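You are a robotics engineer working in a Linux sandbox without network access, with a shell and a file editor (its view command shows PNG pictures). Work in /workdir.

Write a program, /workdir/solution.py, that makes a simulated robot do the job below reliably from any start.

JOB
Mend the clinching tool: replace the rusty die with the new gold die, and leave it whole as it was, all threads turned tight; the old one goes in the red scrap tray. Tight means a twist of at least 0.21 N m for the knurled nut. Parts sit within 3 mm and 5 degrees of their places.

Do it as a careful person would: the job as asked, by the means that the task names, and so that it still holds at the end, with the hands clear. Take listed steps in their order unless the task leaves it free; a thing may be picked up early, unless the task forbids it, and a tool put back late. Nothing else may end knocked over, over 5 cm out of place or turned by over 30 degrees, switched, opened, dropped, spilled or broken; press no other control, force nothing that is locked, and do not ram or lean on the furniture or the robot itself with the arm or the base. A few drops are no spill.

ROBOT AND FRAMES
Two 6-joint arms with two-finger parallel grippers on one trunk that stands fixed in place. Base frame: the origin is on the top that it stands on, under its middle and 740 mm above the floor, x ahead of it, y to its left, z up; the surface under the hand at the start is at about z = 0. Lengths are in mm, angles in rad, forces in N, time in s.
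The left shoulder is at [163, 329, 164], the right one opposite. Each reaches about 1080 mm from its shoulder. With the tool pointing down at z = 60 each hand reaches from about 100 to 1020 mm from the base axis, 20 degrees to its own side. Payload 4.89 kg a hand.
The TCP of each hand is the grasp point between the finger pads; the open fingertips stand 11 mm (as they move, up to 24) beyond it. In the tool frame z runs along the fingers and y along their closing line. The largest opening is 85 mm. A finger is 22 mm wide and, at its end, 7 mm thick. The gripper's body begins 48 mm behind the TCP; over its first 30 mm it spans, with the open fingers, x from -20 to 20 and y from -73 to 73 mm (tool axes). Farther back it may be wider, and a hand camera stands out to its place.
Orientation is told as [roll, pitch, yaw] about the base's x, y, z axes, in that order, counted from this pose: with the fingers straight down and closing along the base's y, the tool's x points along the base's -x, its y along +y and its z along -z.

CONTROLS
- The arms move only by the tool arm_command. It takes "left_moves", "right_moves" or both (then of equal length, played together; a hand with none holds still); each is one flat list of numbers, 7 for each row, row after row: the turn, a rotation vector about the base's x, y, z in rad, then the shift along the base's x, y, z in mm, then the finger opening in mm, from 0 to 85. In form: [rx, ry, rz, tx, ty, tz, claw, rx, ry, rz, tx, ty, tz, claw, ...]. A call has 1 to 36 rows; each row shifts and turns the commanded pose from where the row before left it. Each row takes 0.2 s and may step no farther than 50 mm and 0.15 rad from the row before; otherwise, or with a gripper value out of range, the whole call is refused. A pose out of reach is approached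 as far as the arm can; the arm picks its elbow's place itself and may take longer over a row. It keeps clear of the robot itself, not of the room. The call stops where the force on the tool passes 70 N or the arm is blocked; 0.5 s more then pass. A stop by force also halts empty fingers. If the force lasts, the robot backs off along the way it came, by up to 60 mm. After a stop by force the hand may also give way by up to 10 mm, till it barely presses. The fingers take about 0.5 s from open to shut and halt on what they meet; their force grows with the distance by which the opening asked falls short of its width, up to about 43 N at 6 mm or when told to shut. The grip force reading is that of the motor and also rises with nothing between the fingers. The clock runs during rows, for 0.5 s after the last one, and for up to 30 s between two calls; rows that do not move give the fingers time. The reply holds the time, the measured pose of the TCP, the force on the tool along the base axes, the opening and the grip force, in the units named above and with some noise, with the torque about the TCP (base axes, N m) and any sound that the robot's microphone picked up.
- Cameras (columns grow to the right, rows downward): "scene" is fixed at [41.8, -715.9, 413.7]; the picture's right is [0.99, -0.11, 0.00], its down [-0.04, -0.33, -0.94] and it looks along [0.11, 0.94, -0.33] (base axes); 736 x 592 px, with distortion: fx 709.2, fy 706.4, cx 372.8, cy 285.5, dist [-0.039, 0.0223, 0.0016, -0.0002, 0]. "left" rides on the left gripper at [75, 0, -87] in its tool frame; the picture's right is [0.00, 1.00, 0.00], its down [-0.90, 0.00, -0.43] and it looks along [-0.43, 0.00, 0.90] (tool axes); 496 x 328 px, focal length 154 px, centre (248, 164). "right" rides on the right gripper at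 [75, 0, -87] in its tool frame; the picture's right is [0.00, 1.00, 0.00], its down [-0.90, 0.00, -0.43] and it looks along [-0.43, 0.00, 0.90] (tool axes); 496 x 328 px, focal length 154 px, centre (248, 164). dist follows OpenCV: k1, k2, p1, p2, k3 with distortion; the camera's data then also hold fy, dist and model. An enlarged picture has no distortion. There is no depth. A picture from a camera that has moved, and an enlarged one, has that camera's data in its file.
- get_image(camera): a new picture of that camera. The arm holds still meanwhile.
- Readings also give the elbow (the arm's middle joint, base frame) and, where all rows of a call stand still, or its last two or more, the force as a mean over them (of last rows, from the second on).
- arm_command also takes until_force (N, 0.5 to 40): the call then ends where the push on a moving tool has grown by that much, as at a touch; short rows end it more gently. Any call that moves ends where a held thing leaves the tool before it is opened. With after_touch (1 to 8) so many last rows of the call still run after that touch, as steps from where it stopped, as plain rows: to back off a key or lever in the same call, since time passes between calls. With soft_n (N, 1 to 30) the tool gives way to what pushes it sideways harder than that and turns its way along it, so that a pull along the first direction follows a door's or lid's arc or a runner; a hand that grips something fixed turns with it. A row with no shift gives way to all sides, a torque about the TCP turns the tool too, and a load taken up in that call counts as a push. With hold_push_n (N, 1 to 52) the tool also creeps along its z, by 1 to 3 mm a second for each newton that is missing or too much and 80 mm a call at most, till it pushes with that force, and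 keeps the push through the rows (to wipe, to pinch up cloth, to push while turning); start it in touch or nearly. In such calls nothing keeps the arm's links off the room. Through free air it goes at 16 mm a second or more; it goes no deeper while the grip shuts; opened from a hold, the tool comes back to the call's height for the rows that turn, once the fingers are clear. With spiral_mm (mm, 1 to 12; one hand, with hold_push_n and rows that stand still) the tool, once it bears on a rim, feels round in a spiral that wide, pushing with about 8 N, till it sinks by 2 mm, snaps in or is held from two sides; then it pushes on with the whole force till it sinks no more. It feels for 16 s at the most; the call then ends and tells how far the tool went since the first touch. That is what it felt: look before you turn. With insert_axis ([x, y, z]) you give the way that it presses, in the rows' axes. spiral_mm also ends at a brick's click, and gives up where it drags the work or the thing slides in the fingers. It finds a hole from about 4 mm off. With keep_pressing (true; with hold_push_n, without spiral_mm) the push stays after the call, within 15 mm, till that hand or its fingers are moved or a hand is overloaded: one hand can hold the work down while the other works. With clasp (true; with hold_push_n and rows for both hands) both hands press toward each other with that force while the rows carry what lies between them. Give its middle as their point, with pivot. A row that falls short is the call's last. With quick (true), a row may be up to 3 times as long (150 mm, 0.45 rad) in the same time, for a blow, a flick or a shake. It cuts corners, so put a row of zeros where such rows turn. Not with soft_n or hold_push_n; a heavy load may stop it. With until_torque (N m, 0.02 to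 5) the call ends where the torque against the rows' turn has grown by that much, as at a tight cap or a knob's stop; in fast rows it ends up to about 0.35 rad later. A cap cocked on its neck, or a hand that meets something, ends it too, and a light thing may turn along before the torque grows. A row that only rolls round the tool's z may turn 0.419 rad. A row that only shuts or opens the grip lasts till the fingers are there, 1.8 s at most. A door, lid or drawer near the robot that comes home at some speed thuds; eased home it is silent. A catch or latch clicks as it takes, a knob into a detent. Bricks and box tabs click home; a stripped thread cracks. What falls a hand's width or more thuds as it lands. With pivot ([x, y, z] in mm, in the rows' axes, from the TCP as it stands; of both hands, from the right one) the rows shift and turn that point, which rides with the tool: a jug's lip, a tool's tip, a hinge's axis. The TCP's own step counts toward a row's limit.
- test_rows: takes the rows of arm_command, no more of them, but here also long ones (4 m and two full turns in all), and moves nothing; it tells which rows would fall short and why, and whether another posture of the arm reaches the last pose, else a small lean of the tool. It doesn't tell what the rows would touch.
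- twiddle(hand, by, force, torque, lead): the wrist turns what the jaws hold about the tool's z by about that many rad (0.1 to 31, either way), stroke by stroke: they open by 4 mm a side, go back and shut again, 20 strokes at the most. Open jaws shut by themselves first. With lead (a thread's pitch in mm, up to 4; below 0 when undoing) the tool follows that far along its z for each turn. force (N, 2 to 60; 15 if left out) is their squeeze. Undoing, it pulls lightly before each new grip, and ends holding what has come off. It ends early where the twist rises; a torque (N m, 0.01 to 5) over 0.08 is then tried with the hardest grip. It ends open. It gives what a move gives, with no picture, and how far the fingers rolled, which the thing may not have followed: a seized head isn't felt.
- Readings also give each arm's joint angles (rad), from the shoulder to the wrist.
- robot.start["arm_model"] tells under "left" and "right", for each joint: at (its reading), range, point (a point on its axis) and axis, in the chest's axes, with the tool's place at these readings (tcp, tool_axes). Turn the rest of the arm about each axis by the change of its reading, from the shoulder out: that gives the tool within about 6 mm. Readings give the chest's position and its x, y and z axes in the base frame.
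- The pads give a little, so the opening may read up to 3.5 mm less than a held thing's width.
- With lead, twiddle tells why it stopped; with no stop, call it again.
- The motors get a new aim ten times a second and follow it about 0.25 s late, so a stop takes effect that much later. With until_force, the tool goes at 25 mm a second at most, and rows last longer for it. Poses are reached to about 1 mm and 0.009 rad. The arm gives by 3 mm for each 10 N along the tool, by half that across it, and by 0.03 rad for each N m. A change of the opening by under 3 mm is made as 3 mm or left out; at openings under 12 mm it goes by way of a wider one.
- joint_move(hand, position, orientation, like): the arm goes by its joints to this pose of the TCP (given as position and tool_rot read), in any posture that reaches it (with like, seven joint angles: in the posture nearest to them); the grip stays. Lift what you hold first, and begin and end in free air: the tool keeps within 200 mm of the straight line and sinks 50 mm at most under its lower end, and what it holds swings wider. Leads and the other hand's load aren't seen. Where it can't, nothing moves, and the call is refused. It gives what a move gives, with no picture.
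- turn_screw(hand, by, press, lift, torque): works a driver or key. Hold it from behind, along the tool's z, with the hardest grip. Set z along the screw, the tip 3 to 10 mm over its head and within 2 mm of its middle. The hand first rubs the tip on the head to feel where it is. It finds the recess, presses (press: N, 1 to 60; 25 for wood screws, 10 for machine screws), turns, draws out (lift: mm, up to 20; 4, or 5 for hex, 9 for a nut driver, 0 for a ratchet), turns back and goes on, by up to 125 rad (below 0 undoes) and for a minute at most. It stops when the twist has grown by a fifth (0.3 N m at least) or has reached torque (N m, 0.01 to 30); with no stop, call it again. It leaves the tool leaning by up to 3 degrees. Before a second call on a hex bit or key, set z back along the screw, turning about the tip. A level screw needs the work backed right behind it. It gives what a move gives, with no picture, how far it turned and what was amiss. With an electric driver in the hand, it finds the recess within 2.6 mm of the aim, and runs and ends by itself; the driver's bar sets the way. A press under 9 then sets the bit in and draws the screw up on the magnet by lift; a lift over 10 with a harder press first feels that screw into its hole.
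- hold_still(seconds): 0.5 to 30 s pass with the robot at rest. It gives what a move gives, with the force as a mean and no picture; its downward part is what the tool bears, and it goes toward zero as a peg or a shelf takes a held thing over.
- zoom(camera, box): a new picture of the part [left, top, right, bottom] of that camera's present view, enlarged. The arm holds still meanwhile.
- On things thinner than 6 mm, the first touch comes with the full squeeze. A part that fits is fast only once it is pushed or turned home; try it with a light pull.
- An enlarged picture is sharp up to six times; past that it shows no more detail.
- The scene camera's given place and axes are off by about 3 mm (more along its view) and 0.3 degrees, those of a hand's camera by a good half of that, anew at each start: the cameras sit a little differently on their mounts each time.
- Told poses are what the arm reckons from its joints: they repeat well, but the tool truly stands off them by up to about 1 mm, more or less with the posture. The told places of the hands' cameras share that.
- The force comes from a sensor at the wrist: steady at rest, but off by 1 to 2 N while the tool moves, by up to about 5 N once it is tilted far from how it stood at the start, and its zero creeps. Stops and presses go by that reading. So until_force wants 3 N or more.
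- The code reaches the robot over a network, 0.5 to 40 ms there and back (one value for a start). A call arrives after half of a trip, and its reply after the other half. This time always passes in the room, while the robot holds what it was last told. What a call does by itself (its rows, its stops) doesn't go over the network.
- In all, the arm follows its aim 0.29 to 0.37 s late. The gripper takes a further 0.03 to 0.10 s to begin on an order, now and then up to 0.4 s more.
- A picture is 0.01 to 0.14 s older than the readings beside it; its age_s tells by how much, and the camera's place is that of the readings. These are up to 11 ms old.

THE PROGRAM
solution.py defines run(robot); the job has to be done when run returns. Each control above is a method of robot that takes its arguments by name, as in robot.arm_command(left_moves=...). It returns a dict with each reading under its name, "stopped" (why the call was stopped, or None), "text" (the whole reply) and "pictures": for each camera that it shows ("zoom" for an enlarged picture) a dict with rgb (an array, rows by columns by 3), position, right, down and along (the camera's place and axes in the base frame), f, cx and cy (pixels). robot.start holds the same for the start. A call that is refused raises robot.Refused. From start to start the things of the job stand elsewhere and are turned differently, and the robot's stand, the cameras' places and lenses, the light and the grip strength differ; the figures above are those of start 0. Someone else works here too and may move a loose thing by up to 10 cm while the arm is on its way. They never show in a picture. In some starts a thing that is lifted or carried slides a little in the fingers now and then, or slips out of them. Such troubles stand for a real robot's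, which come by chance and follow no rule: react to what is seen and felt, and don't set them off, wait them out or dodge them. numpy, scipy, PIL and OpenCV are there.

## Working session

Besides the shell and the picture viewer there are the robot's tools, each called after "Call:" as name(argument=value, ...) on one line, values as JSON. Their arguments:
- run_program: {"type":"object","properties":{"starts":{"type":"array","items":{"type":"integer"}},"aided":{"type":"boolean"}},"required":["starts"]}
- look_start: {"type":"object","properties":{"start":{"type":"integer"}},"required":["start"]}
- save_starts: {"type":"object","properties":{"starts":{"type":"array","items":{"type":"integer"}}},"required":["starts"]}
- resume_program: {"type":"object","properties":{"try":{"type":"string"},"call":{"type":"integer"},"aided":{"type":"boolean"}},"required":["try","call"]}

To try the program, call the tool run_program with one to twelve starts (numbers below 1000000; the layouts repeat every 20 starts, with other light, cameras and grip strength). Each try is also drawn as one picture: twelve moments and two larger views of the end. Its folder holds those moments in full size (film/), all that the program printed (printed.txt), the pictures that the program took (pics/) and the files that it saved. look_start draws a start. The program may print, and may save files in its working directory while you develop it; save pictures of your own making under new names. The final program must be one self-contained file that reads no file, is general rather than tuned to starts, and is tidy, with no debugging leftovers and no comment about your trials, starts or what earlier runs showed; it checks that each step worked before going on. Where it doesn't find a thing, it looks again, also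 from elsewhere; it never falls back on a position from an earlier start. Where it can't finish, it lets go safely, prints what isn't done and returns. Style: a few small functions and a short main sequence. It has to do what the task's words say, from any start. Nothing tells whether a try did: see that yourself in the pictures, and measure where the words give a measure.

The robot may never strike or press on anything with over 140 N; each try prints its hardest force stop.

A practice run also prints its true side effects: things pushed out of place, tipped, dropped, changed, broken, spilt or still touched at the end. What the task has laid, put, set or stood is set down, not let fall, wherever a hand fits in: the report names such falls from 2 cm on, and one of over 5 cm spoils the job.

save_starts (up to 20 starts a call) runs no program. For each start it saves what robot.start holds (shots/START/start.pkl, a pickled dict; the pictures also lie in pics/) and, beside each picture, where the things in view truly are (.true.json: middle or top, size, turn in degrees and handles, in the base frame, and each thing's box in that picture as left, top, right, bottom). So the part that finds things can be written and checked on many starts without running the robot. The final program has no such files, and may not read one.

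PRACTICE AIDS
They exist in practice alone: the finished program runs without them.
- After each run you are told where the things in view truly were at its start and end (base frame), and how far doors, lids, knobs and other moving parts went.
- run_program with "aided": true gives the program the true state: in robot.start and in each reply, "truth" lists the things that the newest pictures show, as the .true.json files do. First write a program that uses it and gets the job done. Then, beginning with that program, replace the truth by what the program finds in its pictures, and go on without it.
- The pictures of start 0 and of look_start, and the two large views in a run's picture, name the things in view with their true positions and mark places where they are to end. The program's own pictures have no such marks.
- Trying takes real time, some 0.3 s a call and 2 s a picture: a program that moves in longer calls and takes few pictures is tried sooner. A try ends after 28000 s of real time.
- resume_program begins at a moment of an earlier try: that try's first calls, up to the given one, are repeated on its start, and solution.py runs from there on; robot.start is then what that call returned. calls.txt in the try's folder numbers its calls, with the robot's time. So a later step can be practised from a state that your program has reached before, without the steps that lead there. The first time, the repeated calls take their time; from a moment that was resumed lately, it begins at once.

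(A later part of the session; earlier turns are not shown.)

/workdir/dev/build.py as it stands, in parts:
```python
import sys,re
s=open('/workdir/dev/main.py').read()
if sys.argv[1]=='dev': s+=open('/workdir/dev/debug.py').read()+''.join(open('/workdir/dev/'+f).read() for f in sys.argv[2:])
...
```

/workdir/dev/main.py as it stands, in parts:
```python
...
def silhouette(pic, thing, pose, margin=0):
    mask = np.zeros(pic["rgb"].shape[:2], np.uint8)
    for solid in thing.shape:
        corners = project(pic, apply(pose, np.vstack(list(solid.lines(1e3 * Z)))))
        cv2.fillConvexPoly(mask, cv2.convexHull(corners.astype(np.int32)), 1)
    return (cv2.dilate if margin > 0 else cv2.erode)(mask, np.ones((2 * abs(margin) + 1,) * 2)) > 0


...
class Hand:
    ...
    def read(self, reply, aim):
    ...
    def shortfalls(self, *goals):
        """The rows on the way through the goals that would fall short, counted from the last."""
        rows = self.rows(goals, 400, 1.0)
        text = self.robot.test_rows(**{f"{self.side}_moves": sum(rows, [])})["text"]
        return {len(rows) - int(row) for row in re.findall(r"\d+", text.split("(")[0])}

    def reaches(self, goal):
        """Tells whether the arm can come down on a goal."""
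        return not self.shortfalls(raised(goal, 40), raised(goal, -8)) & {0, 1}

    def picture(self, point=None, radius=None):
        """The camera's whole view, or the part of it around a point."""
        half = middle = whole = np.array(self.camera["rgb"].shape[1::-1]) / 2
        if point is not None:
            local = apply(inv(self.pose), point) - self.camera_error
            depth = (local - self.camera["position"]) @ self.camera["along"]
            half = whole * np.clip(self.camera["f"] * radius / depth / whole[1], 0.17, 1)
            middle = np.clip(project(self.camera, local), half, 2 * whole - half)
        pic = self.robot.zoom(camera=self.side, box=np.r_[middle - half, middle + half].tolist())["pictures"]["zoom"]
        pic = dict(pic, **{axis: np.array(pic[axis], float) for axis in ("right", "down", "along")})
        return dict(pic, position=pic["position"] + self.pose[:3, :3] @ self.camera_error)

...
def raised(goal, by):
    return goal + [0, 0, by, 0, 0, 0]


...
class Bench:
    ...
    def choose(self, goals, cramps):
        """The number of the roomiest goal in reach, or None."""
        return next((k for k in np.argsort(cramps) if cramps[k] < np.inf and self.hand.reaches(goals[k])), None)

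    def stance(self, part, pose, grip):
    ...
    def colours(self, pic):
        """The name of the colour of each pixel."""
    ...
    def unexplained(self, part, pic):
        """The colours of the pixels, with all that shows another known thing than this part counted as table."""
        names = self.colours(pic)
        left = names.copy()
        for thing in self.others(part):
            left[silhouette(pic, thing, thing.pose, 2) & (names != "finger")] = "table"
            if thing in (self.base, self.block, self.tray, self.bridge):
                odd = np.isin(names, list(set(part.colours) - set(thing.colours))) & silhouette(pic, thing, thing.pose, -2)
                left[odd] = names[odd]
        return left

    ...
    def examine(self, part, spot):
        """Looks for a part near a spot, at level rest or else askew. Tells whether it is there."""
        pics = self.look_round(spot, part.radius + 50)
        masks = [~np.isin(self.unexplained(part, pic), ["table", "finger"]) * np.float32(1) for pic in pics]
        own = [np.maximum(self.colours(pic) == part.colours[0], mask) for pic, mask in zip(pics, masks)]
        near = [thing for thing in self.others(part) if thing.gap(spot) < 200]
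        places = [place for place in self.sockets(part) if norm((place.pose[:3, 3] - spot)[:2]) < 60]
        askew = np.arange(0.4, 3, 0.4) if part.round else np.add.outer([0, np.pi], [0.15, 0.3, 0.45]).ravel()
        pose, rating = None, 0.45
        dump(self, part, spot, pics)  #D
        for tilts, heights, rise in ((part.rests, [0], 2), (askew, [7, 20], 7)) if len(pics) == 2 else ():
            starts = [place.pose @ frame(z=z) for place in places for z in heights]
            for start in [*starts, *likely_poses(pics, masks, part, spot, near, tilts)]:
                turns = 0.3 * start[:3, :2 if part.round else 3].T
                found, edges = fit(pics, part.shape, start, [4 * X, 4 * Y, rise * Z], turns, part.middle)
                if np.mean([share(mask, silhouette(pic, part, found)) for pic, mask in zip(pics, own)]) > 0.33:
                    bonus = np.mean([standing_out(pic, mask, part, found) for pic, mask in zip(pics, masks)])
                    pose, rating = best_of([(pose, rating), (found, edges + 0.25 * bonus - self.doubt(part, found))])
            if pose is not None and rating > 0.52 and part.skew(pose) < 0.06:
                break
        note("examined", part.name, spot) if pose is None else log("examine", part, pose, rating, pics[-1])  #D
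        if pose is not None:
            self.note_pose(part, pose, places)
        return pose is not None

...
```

```bash
cd /workdir; python3 - <<'E'
s=open('/workdir/dev/main.py').read()
def rep(a,b):
    global s
    assert s.count(a)==1,(s.count(a),a)
    s=s.replace(a,b)
def between(a,b,new):
    global s
    i=s.index(a); j=s.index(b,i)
    s=s[:i]+new+s[j:]
between('        masks = [~np.isin(self.unexplained(part, pic), ["table"','        near = [thing','''        names = [self.unexplained(part, pic) for pic in pics]
        masks = [np.isin(left, part.colours + ["black", "grey", "wood"]) for left in names]
        own = [np.isin(left, part.colours) | (self.colours(pic) == part.colours[0]) for pic, left in zip(pics, names)]
''')
rep("for pic, mask in zip(pics, own)]) > 0.33:","for pic, mask in zip(pics, own)]) > 0.3:")
rep('''            left[silhouette(pic, thing, thing.pose, 2) & (names != "finger")] = "table"
''','''            shown = silhouette(pic, thing, thing.pose, 2) & (names != "finger")
            if thing is self.leaflet:       # a part may lean on its hem
                shown &= (names == "grey") | silhouette(pic, thing, thing.pose, -int(pic["f"] / 30))
            left[shown] = "table"
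''')
between("    def reaches(self, goal):","    def picture(",'''    def reaches(self, goal, spare=0):
        """Tells whether the arm can come down on a goal, with so much to spare at its far and its near limit."""
        out = np.r_[spare * (goal - np.r_[self.base, 0, 0, 0])[:2] / norm(goal[:2] - self.base[:2]), 0, 0, 0, 0]
        return not self.shortfalls(raised(goal + out, 40), raised(goal - out, -8)) & {0, 1}

''')
rep('''        return next((k for k in np.argsort(cramps) if cramps[k] < np.inf and self.hand.reaches(goals[k])), None)
''','''        spare = 0 if self.held else 8
        return next((k for k in np.argsort(cramps) if cramps[k] < np.inf and self.hand.reaches(goals[k], spare)), None)
''')
rep("np.r_[spare * (goal - np.r_[self.base, 0, 0, 0])[:2] / norm(goal[:2] - self.base[:2]), 0, 0, 0, 0]","np.r_[goal[:2] - self.base[:2], 0, 0, 0, 0] * spare / norm(goal[:2] - self.base[:2])")
open('/workdir/dev/main.py','w').write(s)
E
cd dev; python3 t11.py 026_start95 025_start87 | cut -c1-170 | head -40;  (timeout 500 python3 t7.py 0 '026' > /tmp/a0 & timeout 500 python3 t7.py 1 '026' > /tmp/a1; wait); cat /tmp/a0 /tmp/a1 | sort | grep -v " no$" | sed -E 's/pass. //; s/so [-0-9.]+ own \[.*\] pen/pen/' | cut -c1-120
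```

```text
026_start95 wall 695.0
  304 bridge [(305, 51, 0.7)] true [(309, 47, 9)]
  324 bridge [(310, 16, 0.8)] true [(313, 11, 9)]
  371 first nut [(227, 115, -0.3), (341, 47, 0.4)] true [(117, 186, 9), (342, 44, 15)]
  391 first nut [(242, 102, -0.2), (341, 47, 0.2)] true [(117, 186, 9), (342, 44, 15)]
  395 first nut [(174, 49, -0.6), (215, 102, -0.4), (240, 132, -0.2), (340, 47, 0.3)] true [(117, 186, 9), (342, 44, 15)]
  399 first nut [(227, 139, -0.2), (340, 50, 0.4)] true [(117, 186, 9), (342, 44, 15)]
  404 first nut [(250, 143, -0.1)] true [(117, 186, 9), (342, 44, 15)]
  416 first nut [(252, 83, 0.2)] true [(117, 186, 9), (342, 44, 15)]
025_start87 wall 695.0
  33 punch [(416, 143, 0.4)] true [(421, 144, 10)]
  147 first nut [(248, 160, -0.1)] true [(230, 210, 65), (-98, 131, 9)]
  167 first nut [(244, 155, 0.1)] true [(230, 210, 65), (-98, 131, 9)]
  171 first nut [(204, 142, 0.2), (223, 156, 0.0)] true [(230, 210, 65), (-98, 131, 9)]
  183 first nut [(232, 185, 0.1)] true [(230, 210, 65), (-98, 131, 9)]
  196 first nut [(252, 186, -0.1), (279, -198, -0.4)] true [(230, 210, 65), (-98, 131, 9)]
  200 first nut [(-92, 133, 0.5), (252, 139, 0.0)] true [(230, 210, 65), (-98, 131, 9)]
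  395 bridge [(310, 104, 0.8), (375, 188, -1.3)] true [(311, 105, 9)]
  491 first nut [(117, 176, 0.5), (257, 146, 0.0), (279, -201, 0.4), (378, 187, -0.8)] true [(343, 228, 9), (116, 177, 9)]
  569 first nut [(198, 162, 0.4), (349, 56, -0.1), (376, 189, -0.5)] true [(343, 228, 9), (348, 55, 14)]
  740 sleeve [(377, 188, 0.2)] true [(373, 187, 15)]
  768 sleeve [(327, 155, 0.2)] true [(323, 155, 15)]
  840 punch [(321, 395, -0.0)] true [(316, 399, 10)]
02640/e0234 bridge OK  r 0.82 pen 39 at [ 71. 201.   8.] tilt 2 | d 0 tilt 0 12s
02692/e0041 punch OK  r 0.58 pen 21 at [218. 308.  10.] tilt 78 | d 1 tilt 78 4s
02692/e0361 rusty die OK  r 0.78 pen -0 at [180. 150.  27.] tilt 1 | d 0 tilt 0 4s
02692/e0474 bridge OK  r 0.91 pen 7 at [104. 149.   9.] tilt 1 | d 1 tilt 0 13s
02692/e0494 bridge OK  r 0.84 pen 40 at [ 71. 133.   8.] tilt 1 | d 1 tilt 0 15s
02692/e0706 punch OK  r 0.69 pen -11 at [261. 455.  33.] tilt 1 | d 1 tilt 0 4s
02693/e0217 bridge OK  r 0.93 pen -1 at [181.  -1.  47.] tilt 179 | d 1 tilt 0 15s
02693/e0260 bridge OK  r 0.85 pen 84 at [126. 231.  75.] tilt 90 | d 0 tilt 90 15s
02694/e0296 gold die OK  r 0.90 pen 21 at [312. 169.  13.] tilt 0 | d 0 tilt 0 4s
02694/e0344 bridge OK  r 0.89 pen 33 at [381.  35.   9.] tilt 1 | d 0 tilt 0 15s
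02695/e0312 bridge OK  r 0.88 pen 11 at [309.  47.   8.] tilt 1 | d 0 tilt 0 15s
02695/e0332 bridge OK  r 0.87 pen 11 at [313.  11.   8.] tilt 0 | d 0 tilt 0 15s
02696/e0041 punch OK  r 0.56 pen 19 at [265. 223.  10.] tilt 79 | d 1 tilt 78 4s
02696/e0157 first nut OK  r 0.77 pen -0 at [272. 175.  14.] tilt 91 | d 1 tilt 90 4s
02696/e0434 gold die OK  r 0.47 pen -3 at [271. 169.  15.] tilt 85 | d 4 tilt 90 12s
02696/e0455 gold die OK  r 0.67 pen 15 at [261. 129.  14.] tilt 91 | d 1 tilt 90 4s
02696/e0646 gold die OK  r 0.67 pen 75 at [ 427. -114.   13.] tilt 91 | d 0 tilt 90 5s
02697/e0127 first nut OK  r 0.79 pen 5 at [212.  39.   8.] tilt 2 | d 1 tilt 0 4s
02697/e0282 gold die OK  r 0.76 pen 0 at [283.  99.  34.] tilt 53 | d 1 tilt 54 12s
02697/e0495 punch OK  r 0.58 pen 38 at [363. 313.  11.] tilt 78 | d 1 tilt 78 4s
02698/e0127 first nut OK  r 0.84 pen 1 at [345. -62.  14.] tilt 148 | d 0 tilt 148 11s
02698/e0162 first nut OK  r 0.83 pen 49 at [392. -83.  15.] tilt 91 | d 1 tilt 90 4s
02698/e0258 second nu OK  r 0.80 pen 36 at [180.  16.  10.] tilt 2 | d 0 tilt 0 3s
02698/e0309 bridge OK  r 0.87 pen 29 at [180.  59.   9.] tilt 1 | d 0 tilt 0 14s
02698/e0484 second nu OK  r 0.81 pen 22 at [193.  55.   9.] tilt 1 | d 1 tilt 0 4s
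02698/e0501 second nu OK  r 0.81 pen 17 at [199. 125.  10.] tilt 1 | d 1 tilt 0 3s
02699/e0126 first nut OK  r 0.77 pen 8 at [108.  84.  10.] tilt 2 | d 1 tilt 0 4s
02699/e0333 gold die OK  r 0.58 pen 11 at [274.  50.  14.] tilt 72 | d 1 tilt 72 10s
02699/e0366 gold die OK  r 0.69 pen 51 at [197. 174.  13.] tilt 90 | d 0 tilt 90 4s
02699/e0519 second nu OK  r 0.78 pen 9 at [266. -60.   9.] tilt 1 | d 1 tilt 0 4s
```

```bash
cd /workdir && wc -l dev/main.py && sed -n 1,380p dev/main.py
```

```text
1061 dev/main.py
"""Replaces the rusty die of the clinching tool by the gold one.

The right hand takes the tool apart, puts the old die in the tray and builds the tool up again in the
leaflet's order. Its camera finds each thing by colour, then measures it by fitting its outline.
"""
import re

import cv2
import numpy as np
from numpy.linalg import inv, norm
from scipy.optimize import minimize
from scipy.spatial.transform import Rotation

X, Y, Z = np.eye(3)
TURN = 2 * np.pi
TIP = 23.5          # the fingertips stand so far beyond the TCP when they hold a part
PITCH = 1.25        # of the studs' thread
TIGHT = 0.36        # twist given to the nuts, N m
CLEAR = 12          # room kept between the travelling hand and all things
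CEILING = 450.0     # and the height that it stays under
HUB = (260, 40, 0)  # here the hand can turn every way
MAST = 150          # nearer than this x the robot's own mast hinders the arm
GOOD_FIT = 0.3
VIEWS = [(200, 100, 350), (380, 100, 350), (300, -150, 350), (280, 350, 350), (130, -180, 350), (130, 240, 350)]
TONES = {"table": (0, 0), "blue": (-0.05, 0.42), "grey": (0.16, 0.1), "gold": (0.38, -0.8),
         "wood": (0.38, -0.23), "red": (0.85, 0.04), "rust": (0.63, -0.18)}
CELL = 3.0
GRID = np.mgrid[-150:750:CELL, -600:800:CELL, 0:1][..., 0].transpose(1, 2, 0)


class Failed(Exception):
    """A step did not work."""


class GiveUp(Exception):
    """Trying again is of no use, or not safe."""


# ---------------------------------------------------------------- shapes

def frame(x=0.0, y=0.0, z=0.0, roll=0.0, pitch=0.0, yaw=0.0):
    pose = np.eye(4)
    pose[:3, :3] = Rotation.from_euler("xyz", [roll, pitch, yaw]).as_matrix()
    pose[:3, 3] = x, y, z
    return pose


def apply(pose, points):
    return np.asarray(points) @ pose[:3, :3].T + pose[:3, 3]


def heading(pose):
    return np.arctan2(pose[1, 0], pose[0, 0])


def tilt(pose):
    return np.arccos(np.clip(pose[2, 2], -1, 1))


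def square(reach, step):
    """The points of a level grid around the origin."""
    return np.mgrid[-reach:reach + 0.1:step, -reach:reach + 0.1:step, 0:1][..., 0].transpose(1, 2, 0)


class Tube:
    """An upright cylinder with a bore and a chamfered top."""

    def __init__(self, radius, foot, top, bore=0.0, chamfer=0.0, x=0.0):
        self.radius, self.foot, self.top, self.bore, self.chamfer, self.axis = radius, foot, top, bore, chamfer, x * X

    def gap(self, points):
        r, z = norm((points - self.axis)[..., :2], axis=-1), points[..., 2]
        rim = np.minimum(self.radius, self.radius - self.chamfer + self.top - np.minimum(z, self.top))
        return np.max([r - rim, (self.bore or -np.inf) - r, self.foot - z, z - self.top], 0)

    def lines(self, eye):
        rings = {(self.radius, self.foot), (self.radius, self.top - self.chamfer), (self.radius - self.chamfer, self.top)}
        rings |= {(self.bore, self.foot), (self.bore, self.top)} if self.bore else set()
        for r, z in rings:
            a = np.linspace(0, TURN, int(3 * r) + 9)
            yield self.axis + np.c_[r * np.cos(a), r * np.sin(a), np.full(len(a), z)]
        x, y, _ = eye - self.axis
        if np.hypot(x, y) > self.radius:
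            for a in np.arctan2(y, x) + np.array([1, -1]) * np.arccos(self.radius / np.hypot(x, y)):
                side = self.axis + self.radius * np.array([np.cos(a), np.sin(a), 0])
                yield np.linspace(side + self.foot * Z, side + self.top * Z, int(self.top - self.foot) // 2 + 2)


class Box:
    def __init__(self, length, width, foot, top, x=0.0, y=0.0):
        self.half, self.top = np.array([length, width, top - foot]) / 2, top
        self.middle = np.array([x, y, (top + foot) / 2])

    def gap(self, points):
        return (np.abs(points - self.middle) - self.half).max(-1)

    def lines(self, eye):
        for k in range(3):
            for signs in ([1, 1, 1], [1, 1, -1], [1, -1, 1], [1, -1, -1]):
                end = self.half * np.roll(signs, k)
                yield self.middle + np.linspace(end, end - 2 * end[k] * np.eye(3)[k], int(self.half[k] / 2) + 2)


class Thing:
    """Something on the bench. A part also has the height over its foot down to which the fingers may
    reach, and the tilts at which it can lie."""

    def __init__(self, name, colours, size, shape, low=0.0, rests=(0, np.pi / 2, np.pi)):
        self.name, self.size, self.shape, self.low, self.rests = name, size, shape, low, rests
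        self.colours = colours.split()
        self.top = max(solid.top for solid in shape)
        self.middle = self.top / 2 * Z
        self.points = np.vstack([line for solid in shape for line in solid.lines(1e3 * Z)])
        self.radius = norm(self.points - self.middle, axis=1).max()
        self.waist = self.points[self.points[:, 1] > size[1] / 2 - 1, 2].mean()
        self.round = isinstance(shape[0], Tube)
        self.pose = self.place = None

    def gap(self, points):
        local = apply(inv(self.pose), points)
        return np.min([solid.gap(local) for solid in self.shape], 0)

    def skew(self, pose):
        return np.abs(tilt(pose) - self.rests).min()

    def resting(self, x=0.0, y=0.0, pitch=0.0, yaw=0.0):
        """Its pose on the table, tilted and turned so, with its middle over a point."""
        pose = frame(pitch=pitch, yaw=yaw)
        pose[:3, 3] = np.r_[(x, y) - apply(pose, self.middle)[:2], -apply(pose, self.points)[:, 2].min()]
        return pose


class Place:
    """A pose for a part, on a carrier or on the table."""

    def __init__(self, pose, carrier=None):
        self.local, self.carrier = pose, carrier

    @property
    def pose(self):
        return self.local if self.carrier is None else self.carrier.pose @ self.local


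# ---------------------------------------------------------------- pictures

def project(pic, points):
    """Pixel columns and rows of points."""
    ray = np.asarray(points) - pic["position"]
    depth = np.maximum(ray @ pic["along"], 1.0)
    return np.stack([pic["cx"] + pic["f"] * (ray @ pic["right"]) / depth,
                     pic["cy"] + pic["f"] * (ray @ pic["down"]) / depth], -1)


def sample(image, pixels):
    return cv2.remap(np.asarray(image, np.float32), (pixels - 0.5).astype(np.float32), None, cv2.INTER_LINEAR)


def tones(pic):
    """Log of red over green, of blue over green and of the brightest of the three, for each pixel."""
    red, green, blue = logs = np.log(cv2.GaussianBlur(pic["rgb"], (0, 0), 0.7) + 4.0).transpose(2, 0, 1)
    return np.dstack([red - green, blue - green, logs.max(0)])


def silhouette(pic, thing, pose, margin=0):
    mask = np.zeros(pic["rgb"].shape[:2], np.uint8)
    for solid in thing.shape:
        corners = project(pic, apply(pose, np.vstack(list(solid.lines(1e3 * Z)))))
        cv2.fillConvexPoly(mask, cv2.convexHull(corners.astype(np.int32)), 1)
    return (cv2.dilate if margin > 0 else cv2.erode)(mask, np.ones((2 * abs(margin) + 1,) * 2)) > 0


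def share(mask, region):
    return mask[region].sum() / (region.sum() + 1)


def standing_out(pic, mask, part, pose):
    """How much more of a mask lies within a part's silhouette than around it, from -1 to 1."""
    inside = silhouette(pic, part, pose)
    around = silhouette(pic, part, pose, 14) & ~silhouette(pic, part, pose, 5)
    return share(mask, inside) - share(mask, around)


def match_box(chart, length, width, yaws, open_end=False):
    """Pose and rating of the rectangle that best fits a chart of votes from -1 to 1."""
    x, y, _ = square(CELL * (np.hypot(length, width) // (2 * CELL) + 6), CELL).transpose(2, 0, 1)
    found = []
    for yaw in yaws:
        u, v = x * np.cos(yaw) + y * np.sin(yaw), y * np.cos(yaw) - x * np.sin(yaw)
        gap = np.maximum(np.abs(u) - length / 2, np.abs(v) - width / 2)
        inside, around = gap < 0, (gap >= 0) & (gap < 12) & ((u < length / 2) | (not open_end))
        rating = cv2.filter2D(chart, -1, (inside / inside.sum() - around / around.sum()) / 2)
        found.append((frame(*GRID.reshape(-1, 3)[rating.argmax()], yaw=yaw), rating.max()))
    return best_of(found)


def best_of(rated):
    return max(rated, key=lambda pair: pair[1])


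def outline(shape, eye):
    """Points on the edges of a shape that show from the eye, and the edges' directions."""
    lines = [line for solid in shape for line in solid.lines(eye)]
    points = np.vstack([(line[1:] + line[:-1]) / 2 for line in lines])
    ways = np.vstack([np.diff(line, axis=0) for line in lines])
    path = points + np.geomspace(0.4, 120, 24)[:, None, None] * (eye - points) / norm(eye - points, axis=1)[:, None]
    shown = np.min([solid.gap(path).min(0) for solid in shape], 0) > -0.1
    return points[shown], ways[shown]


def slopes(pic, sigma):
    """The slopes of the blurred picture along its rows and its columns."""
    if sigma not in pic:
        image = cv2.GaussianBlur(np.log(pic["rgb"].astype(np.float32) + 20), (0, 0), sigma)
        pic[sigma] = [cv2.Sobel(image, -1, *order, scale=sigma / 8) for order in ((1, 0), (0, 1))]
    return pic[sigma]


def edge_match(pic, shape, pose, blur, every=1):
    """A function that rates poses near the given one by how well the outline lies on the picture's edges."""
    points, ways = (rows[::every] for rows in outline(shape, apply(inv(pose), pic["position"])))
    along = project(pic, apply(pose, points + 0.1 * ways)) - project(pic, apply(pose, points))
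    along = (along / (norm(along, axis=1, keepdims=True) + 1e-9)).astype(np.float32)
    du, dv = slopes(pic, max(1.0, round(blur * pic["f"] / norm(pose[:3, 3] - pic["position"]), 1)))

    def rate(poses):
        pixels = project(pic, points @ poses[:, :3, :3].transpose(0, 2, 1) + poses[:, None, :3, 3])
        u, v = sample(du, pixels), sample(dv, pixels)
        across = norm(u * along[:, 1:] - v * along[:, :1], axis=-1)
        lengthwise = norm(u * along[:, :1] + v * along[:, 1:], axis=-1)
        return (np.maximum(across - lengthwise, 0) / (across + 0.06)).mean(1)
    return rate


def fit(pics, shape, pose, shifts, turns=(), pivot=(0, 0, 0)):
    """The best pose within plus or minus each of the shifts and turns, and its rating from 0 to 1."""
    size = norm(outline(shape, 1e3 * Z)[0] - pivot, axis=1).mean()
    spans = np.array([norm(shift) for shift in shifts] + [norm(turn) * size for turn in turns])
    pivot = apply(pose, pivot)

    def poses(steps):
        parts = np.clip(steps / spans, -1, 1)
        spin = Rotation.from_rotvec(parts[:, len(shifts):] @ np.reshape(turns, (-1, 3))).as_matrix()
        out = np.tile(pose, (len(steps), 1, 1))
        out[:, :3, :3] = spin @ pose[:3, :3]
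        out[:, :3, 3] = spin @ (pose[:3, 3] - pivot) + pivot + parts[:, :len(shifts)] @ np.array(shifts)
        return out

    def rate(steps):
        return np.mean([match(poses(steps)) for match in matches], 0)

    random = np.random.default_rng(0)
    steps = random.uniform(-1, 1, (2000, len(spans))) * spans
    best = np.zeros((1, len(spans)))
    for blur, spread in ((1.0, 1.4), (0.8, 0.9), (0.5, 0.6), (0.35, 0.35), (0.2, 0.2), (0.15, 0)):
        matches = [edge_match(pic, shape, poses(best[:1])[0], blur) for pic in pics]
        steps = np.vstack([best, steps])
        best = steps[np.argsort(-rate(steps))[:20]]
        steps = np.repeat(best, 25, 0) + random.normal(0, spread, (500, len(spans)))
    found = minimize(lambda step: -rate(step[None])[0], best[0], method="Nelder-Mead", options=dict(
        xatol=0.01, initial_simplex=best[0] + 0.3 * np.eye(len(spans) + 1, len(spans))))
    return poses(found.x[None])[0], -found.fun


def likely_poses(pics, masks, part, spot, things, tilts):
    """For each tilt, the poses that best suit the pictures and their masks among all in which a part can lie near a spot."""
    ground = spot + square(140, 2)
    height = np.zeros(ground.shape[:2])
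    for z in range(1, 100, 2):
        for thing in things:
            height[thing.gap(ground + z * Z) < 0] = z + 1
    shifts = square(45, 3).reshape(-1, 3)
    for pitch in tilts:
        found, turns = [], 1 if part.round and abs(np.sin(pitch)) < 0.01 else int(1.4 * part.radius)
        for yaw in np.arange(turns) * TURN / turns:
            pose = part.resting(*spot[:2], pitch, yaw)
            core = apply(pose, (part.points[::3] - part.middle) * (1 - 2.5 / part.radius) + part.middle)
            cells = np.round((core[:, :2] + shifts[:, None, :2] - ground[0, 0, :2]) / 2).astype(int).clip(0, 140)
            moves = shifts + (height[cells[..., 0], cells[..., 1]] - core[:, 2]).max(1, initial=0)[:, None] * Z
            poses = np.tile(pose, (len(moves), 1, 1))
            poses[:, :3, 3] += moves
            ratings = sum(edge_match(pic, part.shape, pose, 1.2, 2)(poses)
                          + 0.3 * sample(mask, project(pic, core[::3] + moves[:, None])).mean(1)
                          for pic, mask in zip(pics, masks))
            found.append((poses[ratings.argmax()], ratings.max()))
        yield from (pose for pose, _ in sorted(found, key=lambda pair: -pair[1])[:max(1, 12 // len(tilts))])


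# ---------------------------------------------------------------- the hand

class Hand:
    """One arm with its camera. Its goals are x, y, z, roll, pitch and a yaw that counts whole turns."""

    SLACK = np.repeat([0.5, 0.004], 3)

    def __init__(self, robot, side):
        self.robot, self.side, self.claw, self.stop = robot, side, 85.0, ""
        self.read(robot.start, None)
        self.base = np.array(robot.start["arm_model"][side]["point"][0], float)
        pic, back = robot.start["pictures"][side], inv(self.pose)
        self.camera = dict(pic, position=apply(back, pic["position"]),
                           **{axis: back[:3, :3] @ pic[axis] for axis in ("right", "down", "along")})
        self.camera_error = np.zeros(3)

    def read(self, reply, aim):
        position, turn, joints, force, torque, width = (np.array(reply[f"{self.side}_{key}"], float) for key in (
            "position", "tool_rot", "joint angles", "wrist_force", "torque", "width"))
        turn[2] += TURN * np.round((joints[0] - joints[6] - turn[2]) / TURN)
        self.at, self.force, self.twist, self.width = np.r_[position, turn], force, torque[2], float(width)
        self.pose, self.middle_yaw = frame(*self.at), joints[0]
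        if aim is None:
            self.aim = self.at
        else:
            self.aim = self.at + np.clip(0.7 * (aim - self.at), -self.SLACK, self.SLACK)

    def rows(self, goals, step, turn):
        rows = []
        for start, goal in zip([self.aim, *goals], goals):
            count = int(max(norm((goal - start)[:3]) / step, norm((goal - start)[3:], 1) / turn)) + 1
            path = np.linspace(start, goal, count + 1)
            spins = Rotation.from_euler("xyz", path[:, 3:])
            rows += np.c_[(spins[1:] * spins[:-1].inv()).as_rotvec(), np.diff(path[:, :3], axis=0),
                          np.full(count, self.claw)].tolist()
        return rows

    def move(self, *goals, claw=None, step=40, turn=0.14, **options):
        """Passes through the goals. Tells whether it did so without being stopped."""
        self.claw = self.claw if claw is None else claw
        goals = goals or [self.aim]
        rows = self.rows(goals, step, turn)
        for first in range(0, len(rows), 36):
            reply = self.robot.arm_command(**{f"{self.side}_moves": sum(rows[first:first + 36], [])}, **options)
            self.stop = reply["stopped"] or ("out of reach" if "out of reach" in reply["text"] else "")
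            if self.stop:
                break
        self.read(reply, None if self.stop else goals[-1])
        return not self.stop

    def shortfalls(self, *goals):
        """The rows on the way through the goals that would fall short, counted from the last."""
        rows = self.rows(goals, 400, 1.0)
        text = self.robot.test_rows(**{f"{self.side}_moves": sum(rows, [])})["text"]
        return {len(rows) - int(row) for row in re.findall(r"\d+", text.split("(")[0])}

    def reaches(self, goal, spare=0):
        """Tells whether the arm can come down on a goal, with so much to spare at its far and its near limit."""
        out = np.r_[goal[:2] - self.base[:2], 0, 0, 0, 0] * spare / norm(goal[:2] - self.base[:2])
        return not self.shortfalls(raised(goal + out, 40), raised(goal - out, -8)) & {0, 1}

    def picture(self, point=None, radius=None):
        """The camera's whole view, or the part of it around a point."""
        half = middle = whole = np.array(self.camera["rgb"].shape[1::-1]) / 2
        if point is not None:
            local = apply(inv(self.pose), point) - self.camera_error
            depth = (local - self.camera["position"]) @ self.camera["along"]
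            half = whole * np.clip(self.camera["f"] * radius / depth / whole[1], 0.17, 1)
            middle = np.clip(project(self.camera, local), half, 2 * whole - half)
        pic = self.robot.zoom(camera=self.side, box=np.r_[middle - half, middle + half].tolist())["pictures"]["zoom"]
        pic = dict(pic, **{axis: np.array(pic[axis], float) for axis in ("right", "down", "along")})
        return dict(pic, position=pic["position"] + self.pose[:3, :3] @ self.camera_error)

    def balls(self, goal, opening):
        """Middles and radii of balls that fill the fingers, the gripper, its camera and the wrist."""
        finger = [(x, y, -TIP, 0) for x in (-11, 0, 11) for y in (0, 7)]
        finger += [(0, 8, 0, 11), (0, 18, 28, 15), (0, 50 - opening / 2, 60, 23)]
        balls = np.array([(x, side * (y + opening / 2), z, r) for x, y, z, r in finger for side in (-1, 1)]
                         + [(0, 0, 110, 48), (-78, 0, 92, 26), (0, 0, 180, 55), (0, 0, 242, 72)])
        pose = frame(*goal)
        middles = apply(pose, balls[:, :3])
        x, y, _ = middles[-1] - self.base
        swing = np.arctan2(y, x) - np.arcsin(133 / max(np.hypot(x, y), 133))
        left = np.array([-np.sin(swing), np.cos(swing), 0])
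        inward = np.cross(pose[:3, 2], left)
        joint = middles[-1] + 100 * inward / norm(inward)
        return np.c_[np.vstack([middles, joint, joint - 127 * left]), np.r_[balls[:, 3], 80, 80]]


def raised(goal, by):
    return goal + [0, 0, by, 0, 0, 0]
```

```bash
cd /workdir && sed -n 380,740p dev/main.py
```

```text
def at_height(goal, z):
    return raised(goal, z - goal[2])


def grip_on(part, lean):
    """The pose of a part in a hand that leans by so much from the part's axis."""
    aside = np.clip(11 * np.sin(lean), -4, 4) * (1 if abs(lean) < np.pi / 2 else -1.5)
    rise = (11 - abs(aside)) * abs(np.sin(lean))
    low = part.low if abs(lean) < 0.6 else max(2, part.top - 24)
    tips = low + rise if abs(lean) < np.pi / 2 else part.top - 1.5 - rise
    return inv(frame(z=tips, pitch=lean) @ frame(x=-aside, z=TIP))


def grips(part):
    """The ways to hold a part: from its top, from its side only to shift it as it lies, and from its foot."""
    yield from (grip_on(part, lean) for lean in (0, -0.3, 0.3, -0.5, -0.7, 0.7, -0.9, 0.9))
    for lean in (-part.rests[1], part.rests[1]) if part.round else ():
        yield inv(frame(z=part.waist, pitch=lean) @ frame(z=TIP - 8))
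    yield from (grip_on(part, lean) for lean in (-2.35, 2.35, np.pi))


def goal_for(pose, grip, near=1.0):
    """The hand's goal that gives a gripped part this pose, with its yaw near the given one."""
    hand = pose @ inv(grip)
    roll, pitch, yaw = np.arctan2(*hand[2, 1:3]), np.arctan2(-hand[2, 0], norm(hand[2, 1:3])), heading(hand)
    return np.r_[hand[:3, 3], roll, pitch, yaw + TURN * np.round((near - yaw) / TURN)]


def swing_aside(hand):
    """Takes the left arm out of the way of the right one."""
    x, y, _ = hand.at[:3] - hand.base
    start = np.arctan2(y, x)
    arc = [np.r_[hand.base[:2] + 440 * np.array([np.cos(a), np.sin(a)]), 400, 0, 0, a - start]
           for a in np.linspace(start, np.radians(150), 7)]
    hand.move(at_height(hand.aim, 400), *arc)
    if hand.at[0] > 0:
        raise Failed("the left arm could not move aside")


# ---------------------------------------------------------------- the work

class Bench:
    """The things on the bench, and what the right hand does with them."""

    def __init__(self, robot):
        die = [Tube(10, 0, 8), Tube(14, 8, 26, 4.5, 1), Tube(4.7, 8, 23.3)]
        nut = [Tube(8, 0, 5.8, 4.4), Tube(13.8, 5.8, 17, 4.4, 0.9)]
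        punch = [Tube(3, 0, 6), Tube(6, 6, 43.5), Tube(14, 43.5, 55.5, 0, 1)]
        posts = [solid for x in (-60, 60)
                 for solid in (Box(68, 68, 12, 22, 0.85 * x), Box(30, 34, 22, 44, x), Tube(4, 44, 72, x=x))]
        walls = [Box(140, 4, 0, 35, y=y) for y in (-53, 53)] + [Box(4, 110, 0, 35, x) for x in (-68, 68)]
        self.base = Thing("tool", "grey", (220, 100), [Box(220, 100, 0, 12), Tube(34, 12, 22, 10.5), *posts])
        self.leaflet = Thing("leaflet", "grey", (40, 420), [Box(80, 426, 0, 297, 38)])
        self.wall = Thing("pegboard", "grey", (100, 1600), [Box(100, 1600, 0, 900, 50)])
        self.block = Thing("parts block", "wood", (200, 70), [Box(200, 70, 0, 26)])
        self.tray = Thing("scrap tray", "red", (140, 110), [Box(140, 110, 0, 4), *walls])
        self.punch = Thing("punch", "grey", (28, 28), punch, 43.5, (0, 1.36, np.pi))
        self.sleeve = Thing("sleeve", "red", (30, 30), [Tube(15, 0, 30, 9.6)], 8, (0, np.pi / 2))
        self.nuts = [Thing(f"{which} nut", "black grey", (28, 28), nut, 2.5) for which in ("first", "second")]
        self.bridge = Thing("bridge", "blue", (150, 36), [Box(150, 36, 0, 12), Tube(9, 12, 17, 7.1, 0.7)], 2)
        self.old_die = Thing("rusty die", "rust", (28, 28), die, 10.5)
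        self.new_die = Thing("gold die", "gold", (28, 28), die, 10.5)
        self.homes = {part: Place(frame(x=x, z=z), self.base) for part, x, z in (
            (self.old_die, 0, 14), (self.bridge, 0, 44), (self.nuts[0], -60, 56), (self.nuts[1], 60, 56),
            (self.sleeve, 0, 56), (self.punch, 0, 42.5))}
        self.thread_starts = {nut: Place(self.homes[nut].local @ frame(z=8), self.base) for nut in self.nuts}
        self.seat = self.homes[self.old_die]
        self.hole = Place(frame(x=-75, z=5), self.block)
        self.scrap = Place(frame(z=4), self.tray)
        self.things = [self.base, self.leaflet, self.block, self.tray, self.new_die, self.wall, *self.homes]
        self.hand = Hand(robot, "right")
        self.held = self.grip = self.planned_grip = self.balked = self.table_tone = None
        self.table = np.zeros(GRID.shape[:2], bool)

    def others(self, part=None):
        return [thing for thing in self.things if thing not in (part, self.held) and thing.pose is not None]

    def settle(self, carrier, pose):
        """Notes the pose of a thing, and with it those of the parts on it."""
        carrier.pose = pose
        for part in self.things:
            if part.place and part.place.carrier is carrier:
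                part.pose = part.place.pose

    # moving

    def room(self, points, skip=None):
        return np.min([thing.gap(points) for thing in self.others(skip)] + [1e3 + points[..., 2]], 0)

    def gaps(self, balls, skip=None):
        return np.minimum(balls[..., 2], self.room(balls[..., :3], skip)) - balls[..., 3]

    def lowest(self, goals):
        """For each goal, the least height at which the hand and its load stay clear of all things."""
        goals = [at_height(goal, CEILING) for goal in goals]
        balls = np.array([self.hand.balls(goal, self.held.size[1] if self.held else self.hand.claw) for goal in goals])
        if self.held:
            load = np.vstack([self.held.points[::4], self.held.points[::4] * [1, 0, 1]])
            load = np.array([apply(frame(*goal) @ self.grip, load) for goal in goals])
            balls = np.hstack([balls, np.pad(load, ((0, 0), (0, 0), (0, 1)))])
        heights = np.full(len(goals), CEILING)
        for _ in range(40):
            room = np.maximum(self.gaps(balls).min(1) - CLEAR, 0)
            heights -= room
            balls[..., 2] -= room[:, None]
        return heights

    def course(self, *corners):
        """Goals along straight lines through the corners, each as low as is clear."""
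        legs = [np.linspace(a, b, int(max(norm((b - a)[:2]) / 18, norm((b - a)[3:], 1) / 0.13)) + 2)[1:]
                for a, b in zip(corners, corners[1:])]
        path = np.vstack([corners[0], *legs])
        path[:, 2] = self.lowest(path)
        return path

    def routes(self, start, goal, floor):
        """Courses to a goal, best first. A load goes rather round the tool than over it."""
        side = np.r_[85 * self.base.pose[:3, 1], 0, 0, 0] if self.held else 0
        bends = [end + way for end in (start, goal) if self.held and self.base.gap(np.r_[end[:2], 5]) < 0
                 for way in (side, -side)]
        yield from sorted([self.course(start, goal)] + [self.course(start, bend, goal) for bend in bends],
                          key=lambda path: norm(np.maximum(path[:, 2], floor) - TIP))
        yield self.course(start, np.r_[HUB, start[3:]], np.r_[HUB, goal[3:]], goal)

    def travel(self, goal, claw=None, floor=0):
        """Goes to a goal, or as low over it as is clear."""
        self.hand.claw = self.hand.claw if claw is None else claw
        start = self.hand.aim
        for path in self.routes(start, goal, floor):
            heights = np.maximum(path[:, 2], floor)
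            end = at_height(goal, max(goal[2], heights[-1]))
            if not self.held:
                heights = np.maximum(heights + 30, np.linspace(start[2], goal[2], len(path)))
            heights[[0, -1]] = np.maximum(heights[[0, -1]], [start[2], end[2]])
            count, clear = np.arange(len(path)), path[1:, 2].max() < CEILING
            path[:, 2] = (heights - 20 * np.maximum(np.abs(count - count[:, None]) - 1, 0)).max(1)
            if clear and not self.hand.shortfalls(*path[::len(path) // 15 + 1], end):
                break
            note("  ! route refused", clear, start, goal)  #D
        note("travel", len(path), path[::4, :3].round().astype(int).tolist()) if self.held else 0  #D
        arrived = clear and self.hand.move(*path, end, end, step=30)
        self.check_grip()
        if clear and not arrived and "reach" not in self.hand.stop:
            raise GiveUp("the hand met something on its way")
        if not arrived:
            raise Failed("there is no clear way")

    def rise(self, **options):
        return self.hand.move(at_height(self.hand.aim, max(self.hand.aim[2], *self.lowest([self.hand.aim]))),
                              step=10, **options)

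    def cramp(self, goal, opening, part):
        """How ill a goal suits the hand, for lack of room around a part; infinite where it does not fit."""
        balls = self.hand.balls(goal, opening)
        gaps, wanted = self.gaps(balls, part), np.minimum(balls[:, 3] + 3, 20)
        if (gaps < 1 - wanted / 2).any() or tilt(frame(*goal)) > 0.95:
            return np.inf
        awkward = 10 * abs(goal[5] - np.pi / 2) + 200 * abs(goal[3]) + 2 * max(0, min(goal[0], MAST) - balls[-3, 0])
        return (np.maximum(wanted - gaps, 0) ** 2).sum() + awkward

    def choose(self, goals, cramps):
        """The number of the roomiest goal in reach, or None."""
        spare = 0 if self.held else 8
        return next((k for k in np.argsort(cramps) if cramps[k] < np.inf and self.hand.reaches(goals[k], spare)), None)

    def stance(self, part, pose, grip):
        """The best turn of a part about its own axis for the hand to hold it at a pose, or None."""
        spins = [frame(yaw=yaw) for yaw in np.arange(0, TURN, np.pi / 12 if part.round else np.pi)]
        goals = [goal_for(pose @ spin, grip) for spin in spins]
        k = self.choose(goals, [self.cramp(goal, part.size[1] + 12, part) for goal in goals])
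        return None if k is None else spins[k]

    # looking

    def colours(self, pic):
        """The name of the colour of each pixel."""
        tone = tones(pic)
        if self.table_tone is None:
            self.table_tone = np.median(tone[:len(tone) // 2], (0, 1))
        tone -= self.table_tone
        nearest = norm(tone[:, :, None, :2] - np.array(list(TONES.values())), axis=-1).argmin(-1)
        dark = tone[..., 2] < -1
        patches = cv2.connectedComponents(dark.astype(np.uint8))[1]
        fingers = dark & np.isin(patches, patches[-1])
        return np.select([fingers, dark], ["finger", "black"], np.array(list(TONES))[nearest])

    def overlook(self, view):
        self.travel(np.r_[view, 0, 0, 0], None if self.held else 85)
        pic = self.hand.picture()
        self.table |= sample(self.colours(pic) == "table", project(pic, GRID)) > 0.5
        return pic

    def views(self, thing):
        """Wide pictures for finding a thing again: from over its last place, then from farther up."""
        x, y = thing.pose[:2, 3]
        for view in [(min(x + 40, 420), y, 240), *VIEWS]:
            if self.hand.reaches(np.r_[view, 0, 0, 0]):
                yield self.overlook(view)

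    def spot(self, thing, pics):
        """Finds one of the large things in wide pictures. Tells whether it did."""
        sheet, found = thing is self.leaflet, []
        yaws = np.arange(-0.48, 0.5, 0.03) if sheet else np.arange(0, np.pi, 0.05)
        for pic in pics:
            names = self.colours(pic)
            own = np.isin(names, ["grey", "black", "blue", "red"] if thing is self.base else thing.colours)
            votes = sample(np.where(own, 1, np.where(names == "finger", 0, -1)), project(pic, GRID + (0 if sheet else 18) * Z))
            found.append((pic, *match_box(votes, *thing.size, yaws, sheet)))
        pic, pose, rating = max(found, key=lambda match: match[2])
        log("spot", thing, pose, rating)  #D
        if rating < 0.5:
            return False
        if sheet:
            pose, _ = fit(pics, [Box(0.2, 420, 0, 297)], pose @ frame(x=-20, pitch=0.47), [12 * X, 35 * Y], [0.06 * Z])
        elif thing is not self.base:
            pose, _ = best_of([fit([pic], thing.shape, pose @ frame(yaw=yaw), [20 * X, 20 * Y], [0.07 * Z])
                               for yaw in (0, np.pi / 2)])
        log("spot fit", thing, pose, _, pic) if thing is not self.base else 0  #D
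        if thing is self.block and apply(inv(pose), self.base.pose[:3, 3])[0] > 0:
            pose = pose @ frame(yaw=np.pi)      # its hole is at the end towards the tool
        self.settle(thing, pose)
        return True

    def unexplained(self, part, pic):
        """The colours of the pixels, with all that shows another known thing than this part counted as table."""
        names = self.colours(pic)
        left = names.copy()
        for thing in self.others(part):
            shown = silhouette(pic, thing, thing.pose, 2) & (names != "finger")
            if thing is self.leaflet:       # a part may lean on its hem
                shown &= (names == "grey") | silhouette(pic, thing, thing.pose, -int(pic["f"] / 30))
            left[shown] = "table"
            if thing in (self.base, self.block, self.tray, self.bridge):
                odd = np.isin(names, list(set(part.colours) - set(thing.colours))) & silhouette(pic, thing, thing.pose, -2)
                left[odd] = names[odd]
        return left

    def blobs(self, part, pic):
        """Places amid the table where something of a part's size lies that is no known thing, likeliest first."""
        names, pixels = self.unexplained(part, pic), project(pic, GRID + 12 * Z)
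        own, bare = (sample(np.isin(names, colours), pixels) for colours in (part.colours, "table"))
        patches = cv2.connectedComponents(np.pad(bare < 0.5, 1, constant_values=True).astype(np.uint8))[1][1:-1, 1:-1]
        areas = np.bincount(patches.ravel()) * CELL ** 2
        found = [(GRID[patches == k].mean(0), own[patches == k].mean() - abs(np.log(areas[k] / np.prod(part.size))))
                 for k in range(2, len(areas)) if 200 < areas[k] < 5 * np.prod(part.size)]
        note("blobs", part.name, [(*p[:2].astype(int).tolist(), round(float(r), 1)) for p, r in found])  #D
        return [place for place, _ in sorted(found, key=lambda pair: -pair[1])]

    def survey(self):
        """Finds the things from above."""
        pics = [self.overlook(VIEWS[0])]
        for view in VIEWS[1:]:
            pics.append(self.overlook(view))
            if all(thing.pose is not None or self.spot(thing, pics) for thing in self.things[:4]):
                self.note_tool(self.base.pose)
                self.wall.pose = frame(x=GRID[self.table.sum(1) > 20, 0, 0].max() - 10)
                for place in (place for pic in pics for place in self.blobs(self.new_die, pic)):
                    self.new_die.pose = frame(*place)
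                    self.new_die.place = Place(self.new_die.pose)
                    return
        raise Failed("the " + next(thing.name for thing in self.things if thing.pose is None) + " was not found")

    def note_tool(self, pose):
        for part, home in self.homes.items():
            part.place = home
        self.settle(self.base, pose)

    def measure_tool(self):
        """Measures the tool from two opposite sides, which also shows how far off the camera sits."""
        whole = [Box(150, 36, 44, 56), Tube(15, 56, 86), Tube(14, 86, 98, 0, 1)]
        whole += [Tube(13.8, 61.8, 73, 4.4, 0.9, x) for x in (-60, 60)]
        seen = []
        for yaw in (0, np.pi):
            self.travel(np.r_[self.base.pose[:2, 3], 145, 0, 0, yaw])
            pic = self.hand.picture(apply(self.base.pose, 60 * Z), 66)
            pose, rating = fit([pic], whole, self.base.pose, [14 * X, 14 * Y], [0.1 * Z])
            pose, rating = fit([pic], whole, pose, [5 * X, 3 * Y, 8 * Z], [0.03 * Z])
            log("tool", self.base, pose, rating, pic, whole)  #D
            if rating < GOOD_FIT:
                raise Failed("the tool was not recognised")
            seen.append((pose, self.hand.pose))
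        middle = np.mean([pose[:3, 3] for pose, _ in seen], 0) * [1, 1, 0]
        self.hand.camera_error = np.mean([(middle - pose[:3, 3]) @ hand[:3, :3] for pose, hand in seen], 0)
        self.note_tool(frame(*middle, yaw=np.angle(sum(np.exp(1j * heading(pose)) for pose, _ in seen))))
        note("camera", self.hand.camera_error)  #D

    def measure(self, part, pose, reach, rise=0):
        """Measures a part below the hand, within so far of a pose across and in height."""
        pic = self.hand.picture(apply(pose, part.middle), part.radius + reach)
        turns = [] if part.round and abs(pose[2, 2]) > 0.99 else [0.012 * reach * Z]
        found, rating = fit([pic], part.shape, pose, [reach * X, reach * Y] + [rise * Z] * (rise > 0), turns, part.middle)
        log("measure", part, found, rating, pic, ref=pose)  #D
        if rating < GOOD_FIT:
            part.place = None
            raise Failed(f"the {part.name} is not where it should be")
        part.pose = found

    def measure_grip(self):
        """Looks how the part lies in the fingers now."""
        part, pose, (x, y, z) = self.held, self.hand.pose @ self.grip, self.hand.pose[:3, :3].T
        pic = self.hand.picture(apply(pose, part.middle), part.radius + 8)
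        kept, kept_rating = fit([pic], part.shape, pose, [0.8 * x, 0.8 * y])
        slid, rating = fit([pic], part.shape, pose, [7 * x, y, 7 * z], [0.3 * y], apply(inv(self.grip), (6 - TIP) * Z))
        log("kept", part, kept, kept_rating, pic, ref=pose, hand=self.hand.pose)  #D
        log("slid", part, slid, rating, ref=pose, hand=self.hand.pose)  #D
        self.grip = inv(self.hand.pose) @ (slid if rating > kept_rating + 0.04 else kept)

    def confirm(self, carrier):
        """Measures the block by its hole, or the tray, below the hand; finds it anew where it has moved."""
        shape = [Tube(7.25, 25.9, 26, x=-75)] if carrier is self.block else carrier.shape
        pic = self.hand.picture(*((apply(carrier.pose, [-75, 0, 26]), 28) if carrier is self.block else ()))
        pose, rating = fit([pic], shape, carrier.pose, [12 * X, 12 * Y])
        log("confirm", carrier, pose, rating, pic, shape, ref=carrier.pose)  #D
        if rating < (0.5 if carrier is self.block else 0.2):
            any(self.spot(carrier, [pic]) for pic in self.views(carrier))
            raise Failed(f"the {carrier.name} is not where it was")
        self.settle(carrier, pose)

    def suspects(self, part):
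        """Places at which to look closely for a lost part, likeliest first."""
        last = apply(part.pose, part.middle) * [1, 1, 0]
        for pic in self.views(part):
            for carrier in (self.block, self.tray):
                if carrier.gap(last) < 20:
                    self.spot(carrier, [pic])
            yield from self.blobs(part, pic)[:4]
            yield last
        spots = [apply(self.base.pose, [x, y, 0]) for x in (0, -80, 80) for y in (-35, 35)]
        spots += [apply(thing.pose, x * X) for thing, x in ((self.tray, -35), (self.tray, 35), (self.block, -70), (self.block, 0))]
        yield from sorted(spots, key=lambda spot: norm(spot - last))

    def find(self, part):
        """Finds a part that is not where it was, however it lies."""
        for _ in range(2):
            tried = []
            for spot in self.suspects(part):
                if all(norm(spot - other) > 25 for other in tried):
                    tried.append(spot)
                    if self.examine(part, spot):
                        return
        raise GiveUp(f"the {part.name} was not found")

    def look_round(self, spot, radius):
        """Close pictures of a spot from two sides."""
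        pics, self.hand.claw = [], 85
        for aside in ([0, 0, 110], [70, 0, 110], [50, 80, 110], [50, -80, 110]):
            for yaw in np.pi / 2 + np.array([0, -3, 1.5, -1.5, 0.8, -2.3, 2.3, -0.8]):
                goal = np.r_[apply(frame(*spot, yaw=yaw), aside), 0, 0, yaw]
                eye = apply(frame(*goal), self.hand.camera["position"])
                if len(pics) < 2 and all(norm((eye - pic["position"])[:2]) > 90 for pic in pics):
                    goal[2] = max(goal[2], *self.lowest([goal]))
                    if goal[2] < 190 and self.hand.reaches(goal):
                        self.travel(goal)
                        pics.append(self.hand.picture(spot + 20 * Z, radius))
        return pics

    def examine(self, part, spot):
        """Looks for a part near a spot, at level rest or else askew. Tells whether it is there."""
        pics = self.look_round(spot, part.radius + 50)
        names = [self.unexplained(part, pic) for pic in pics]
```

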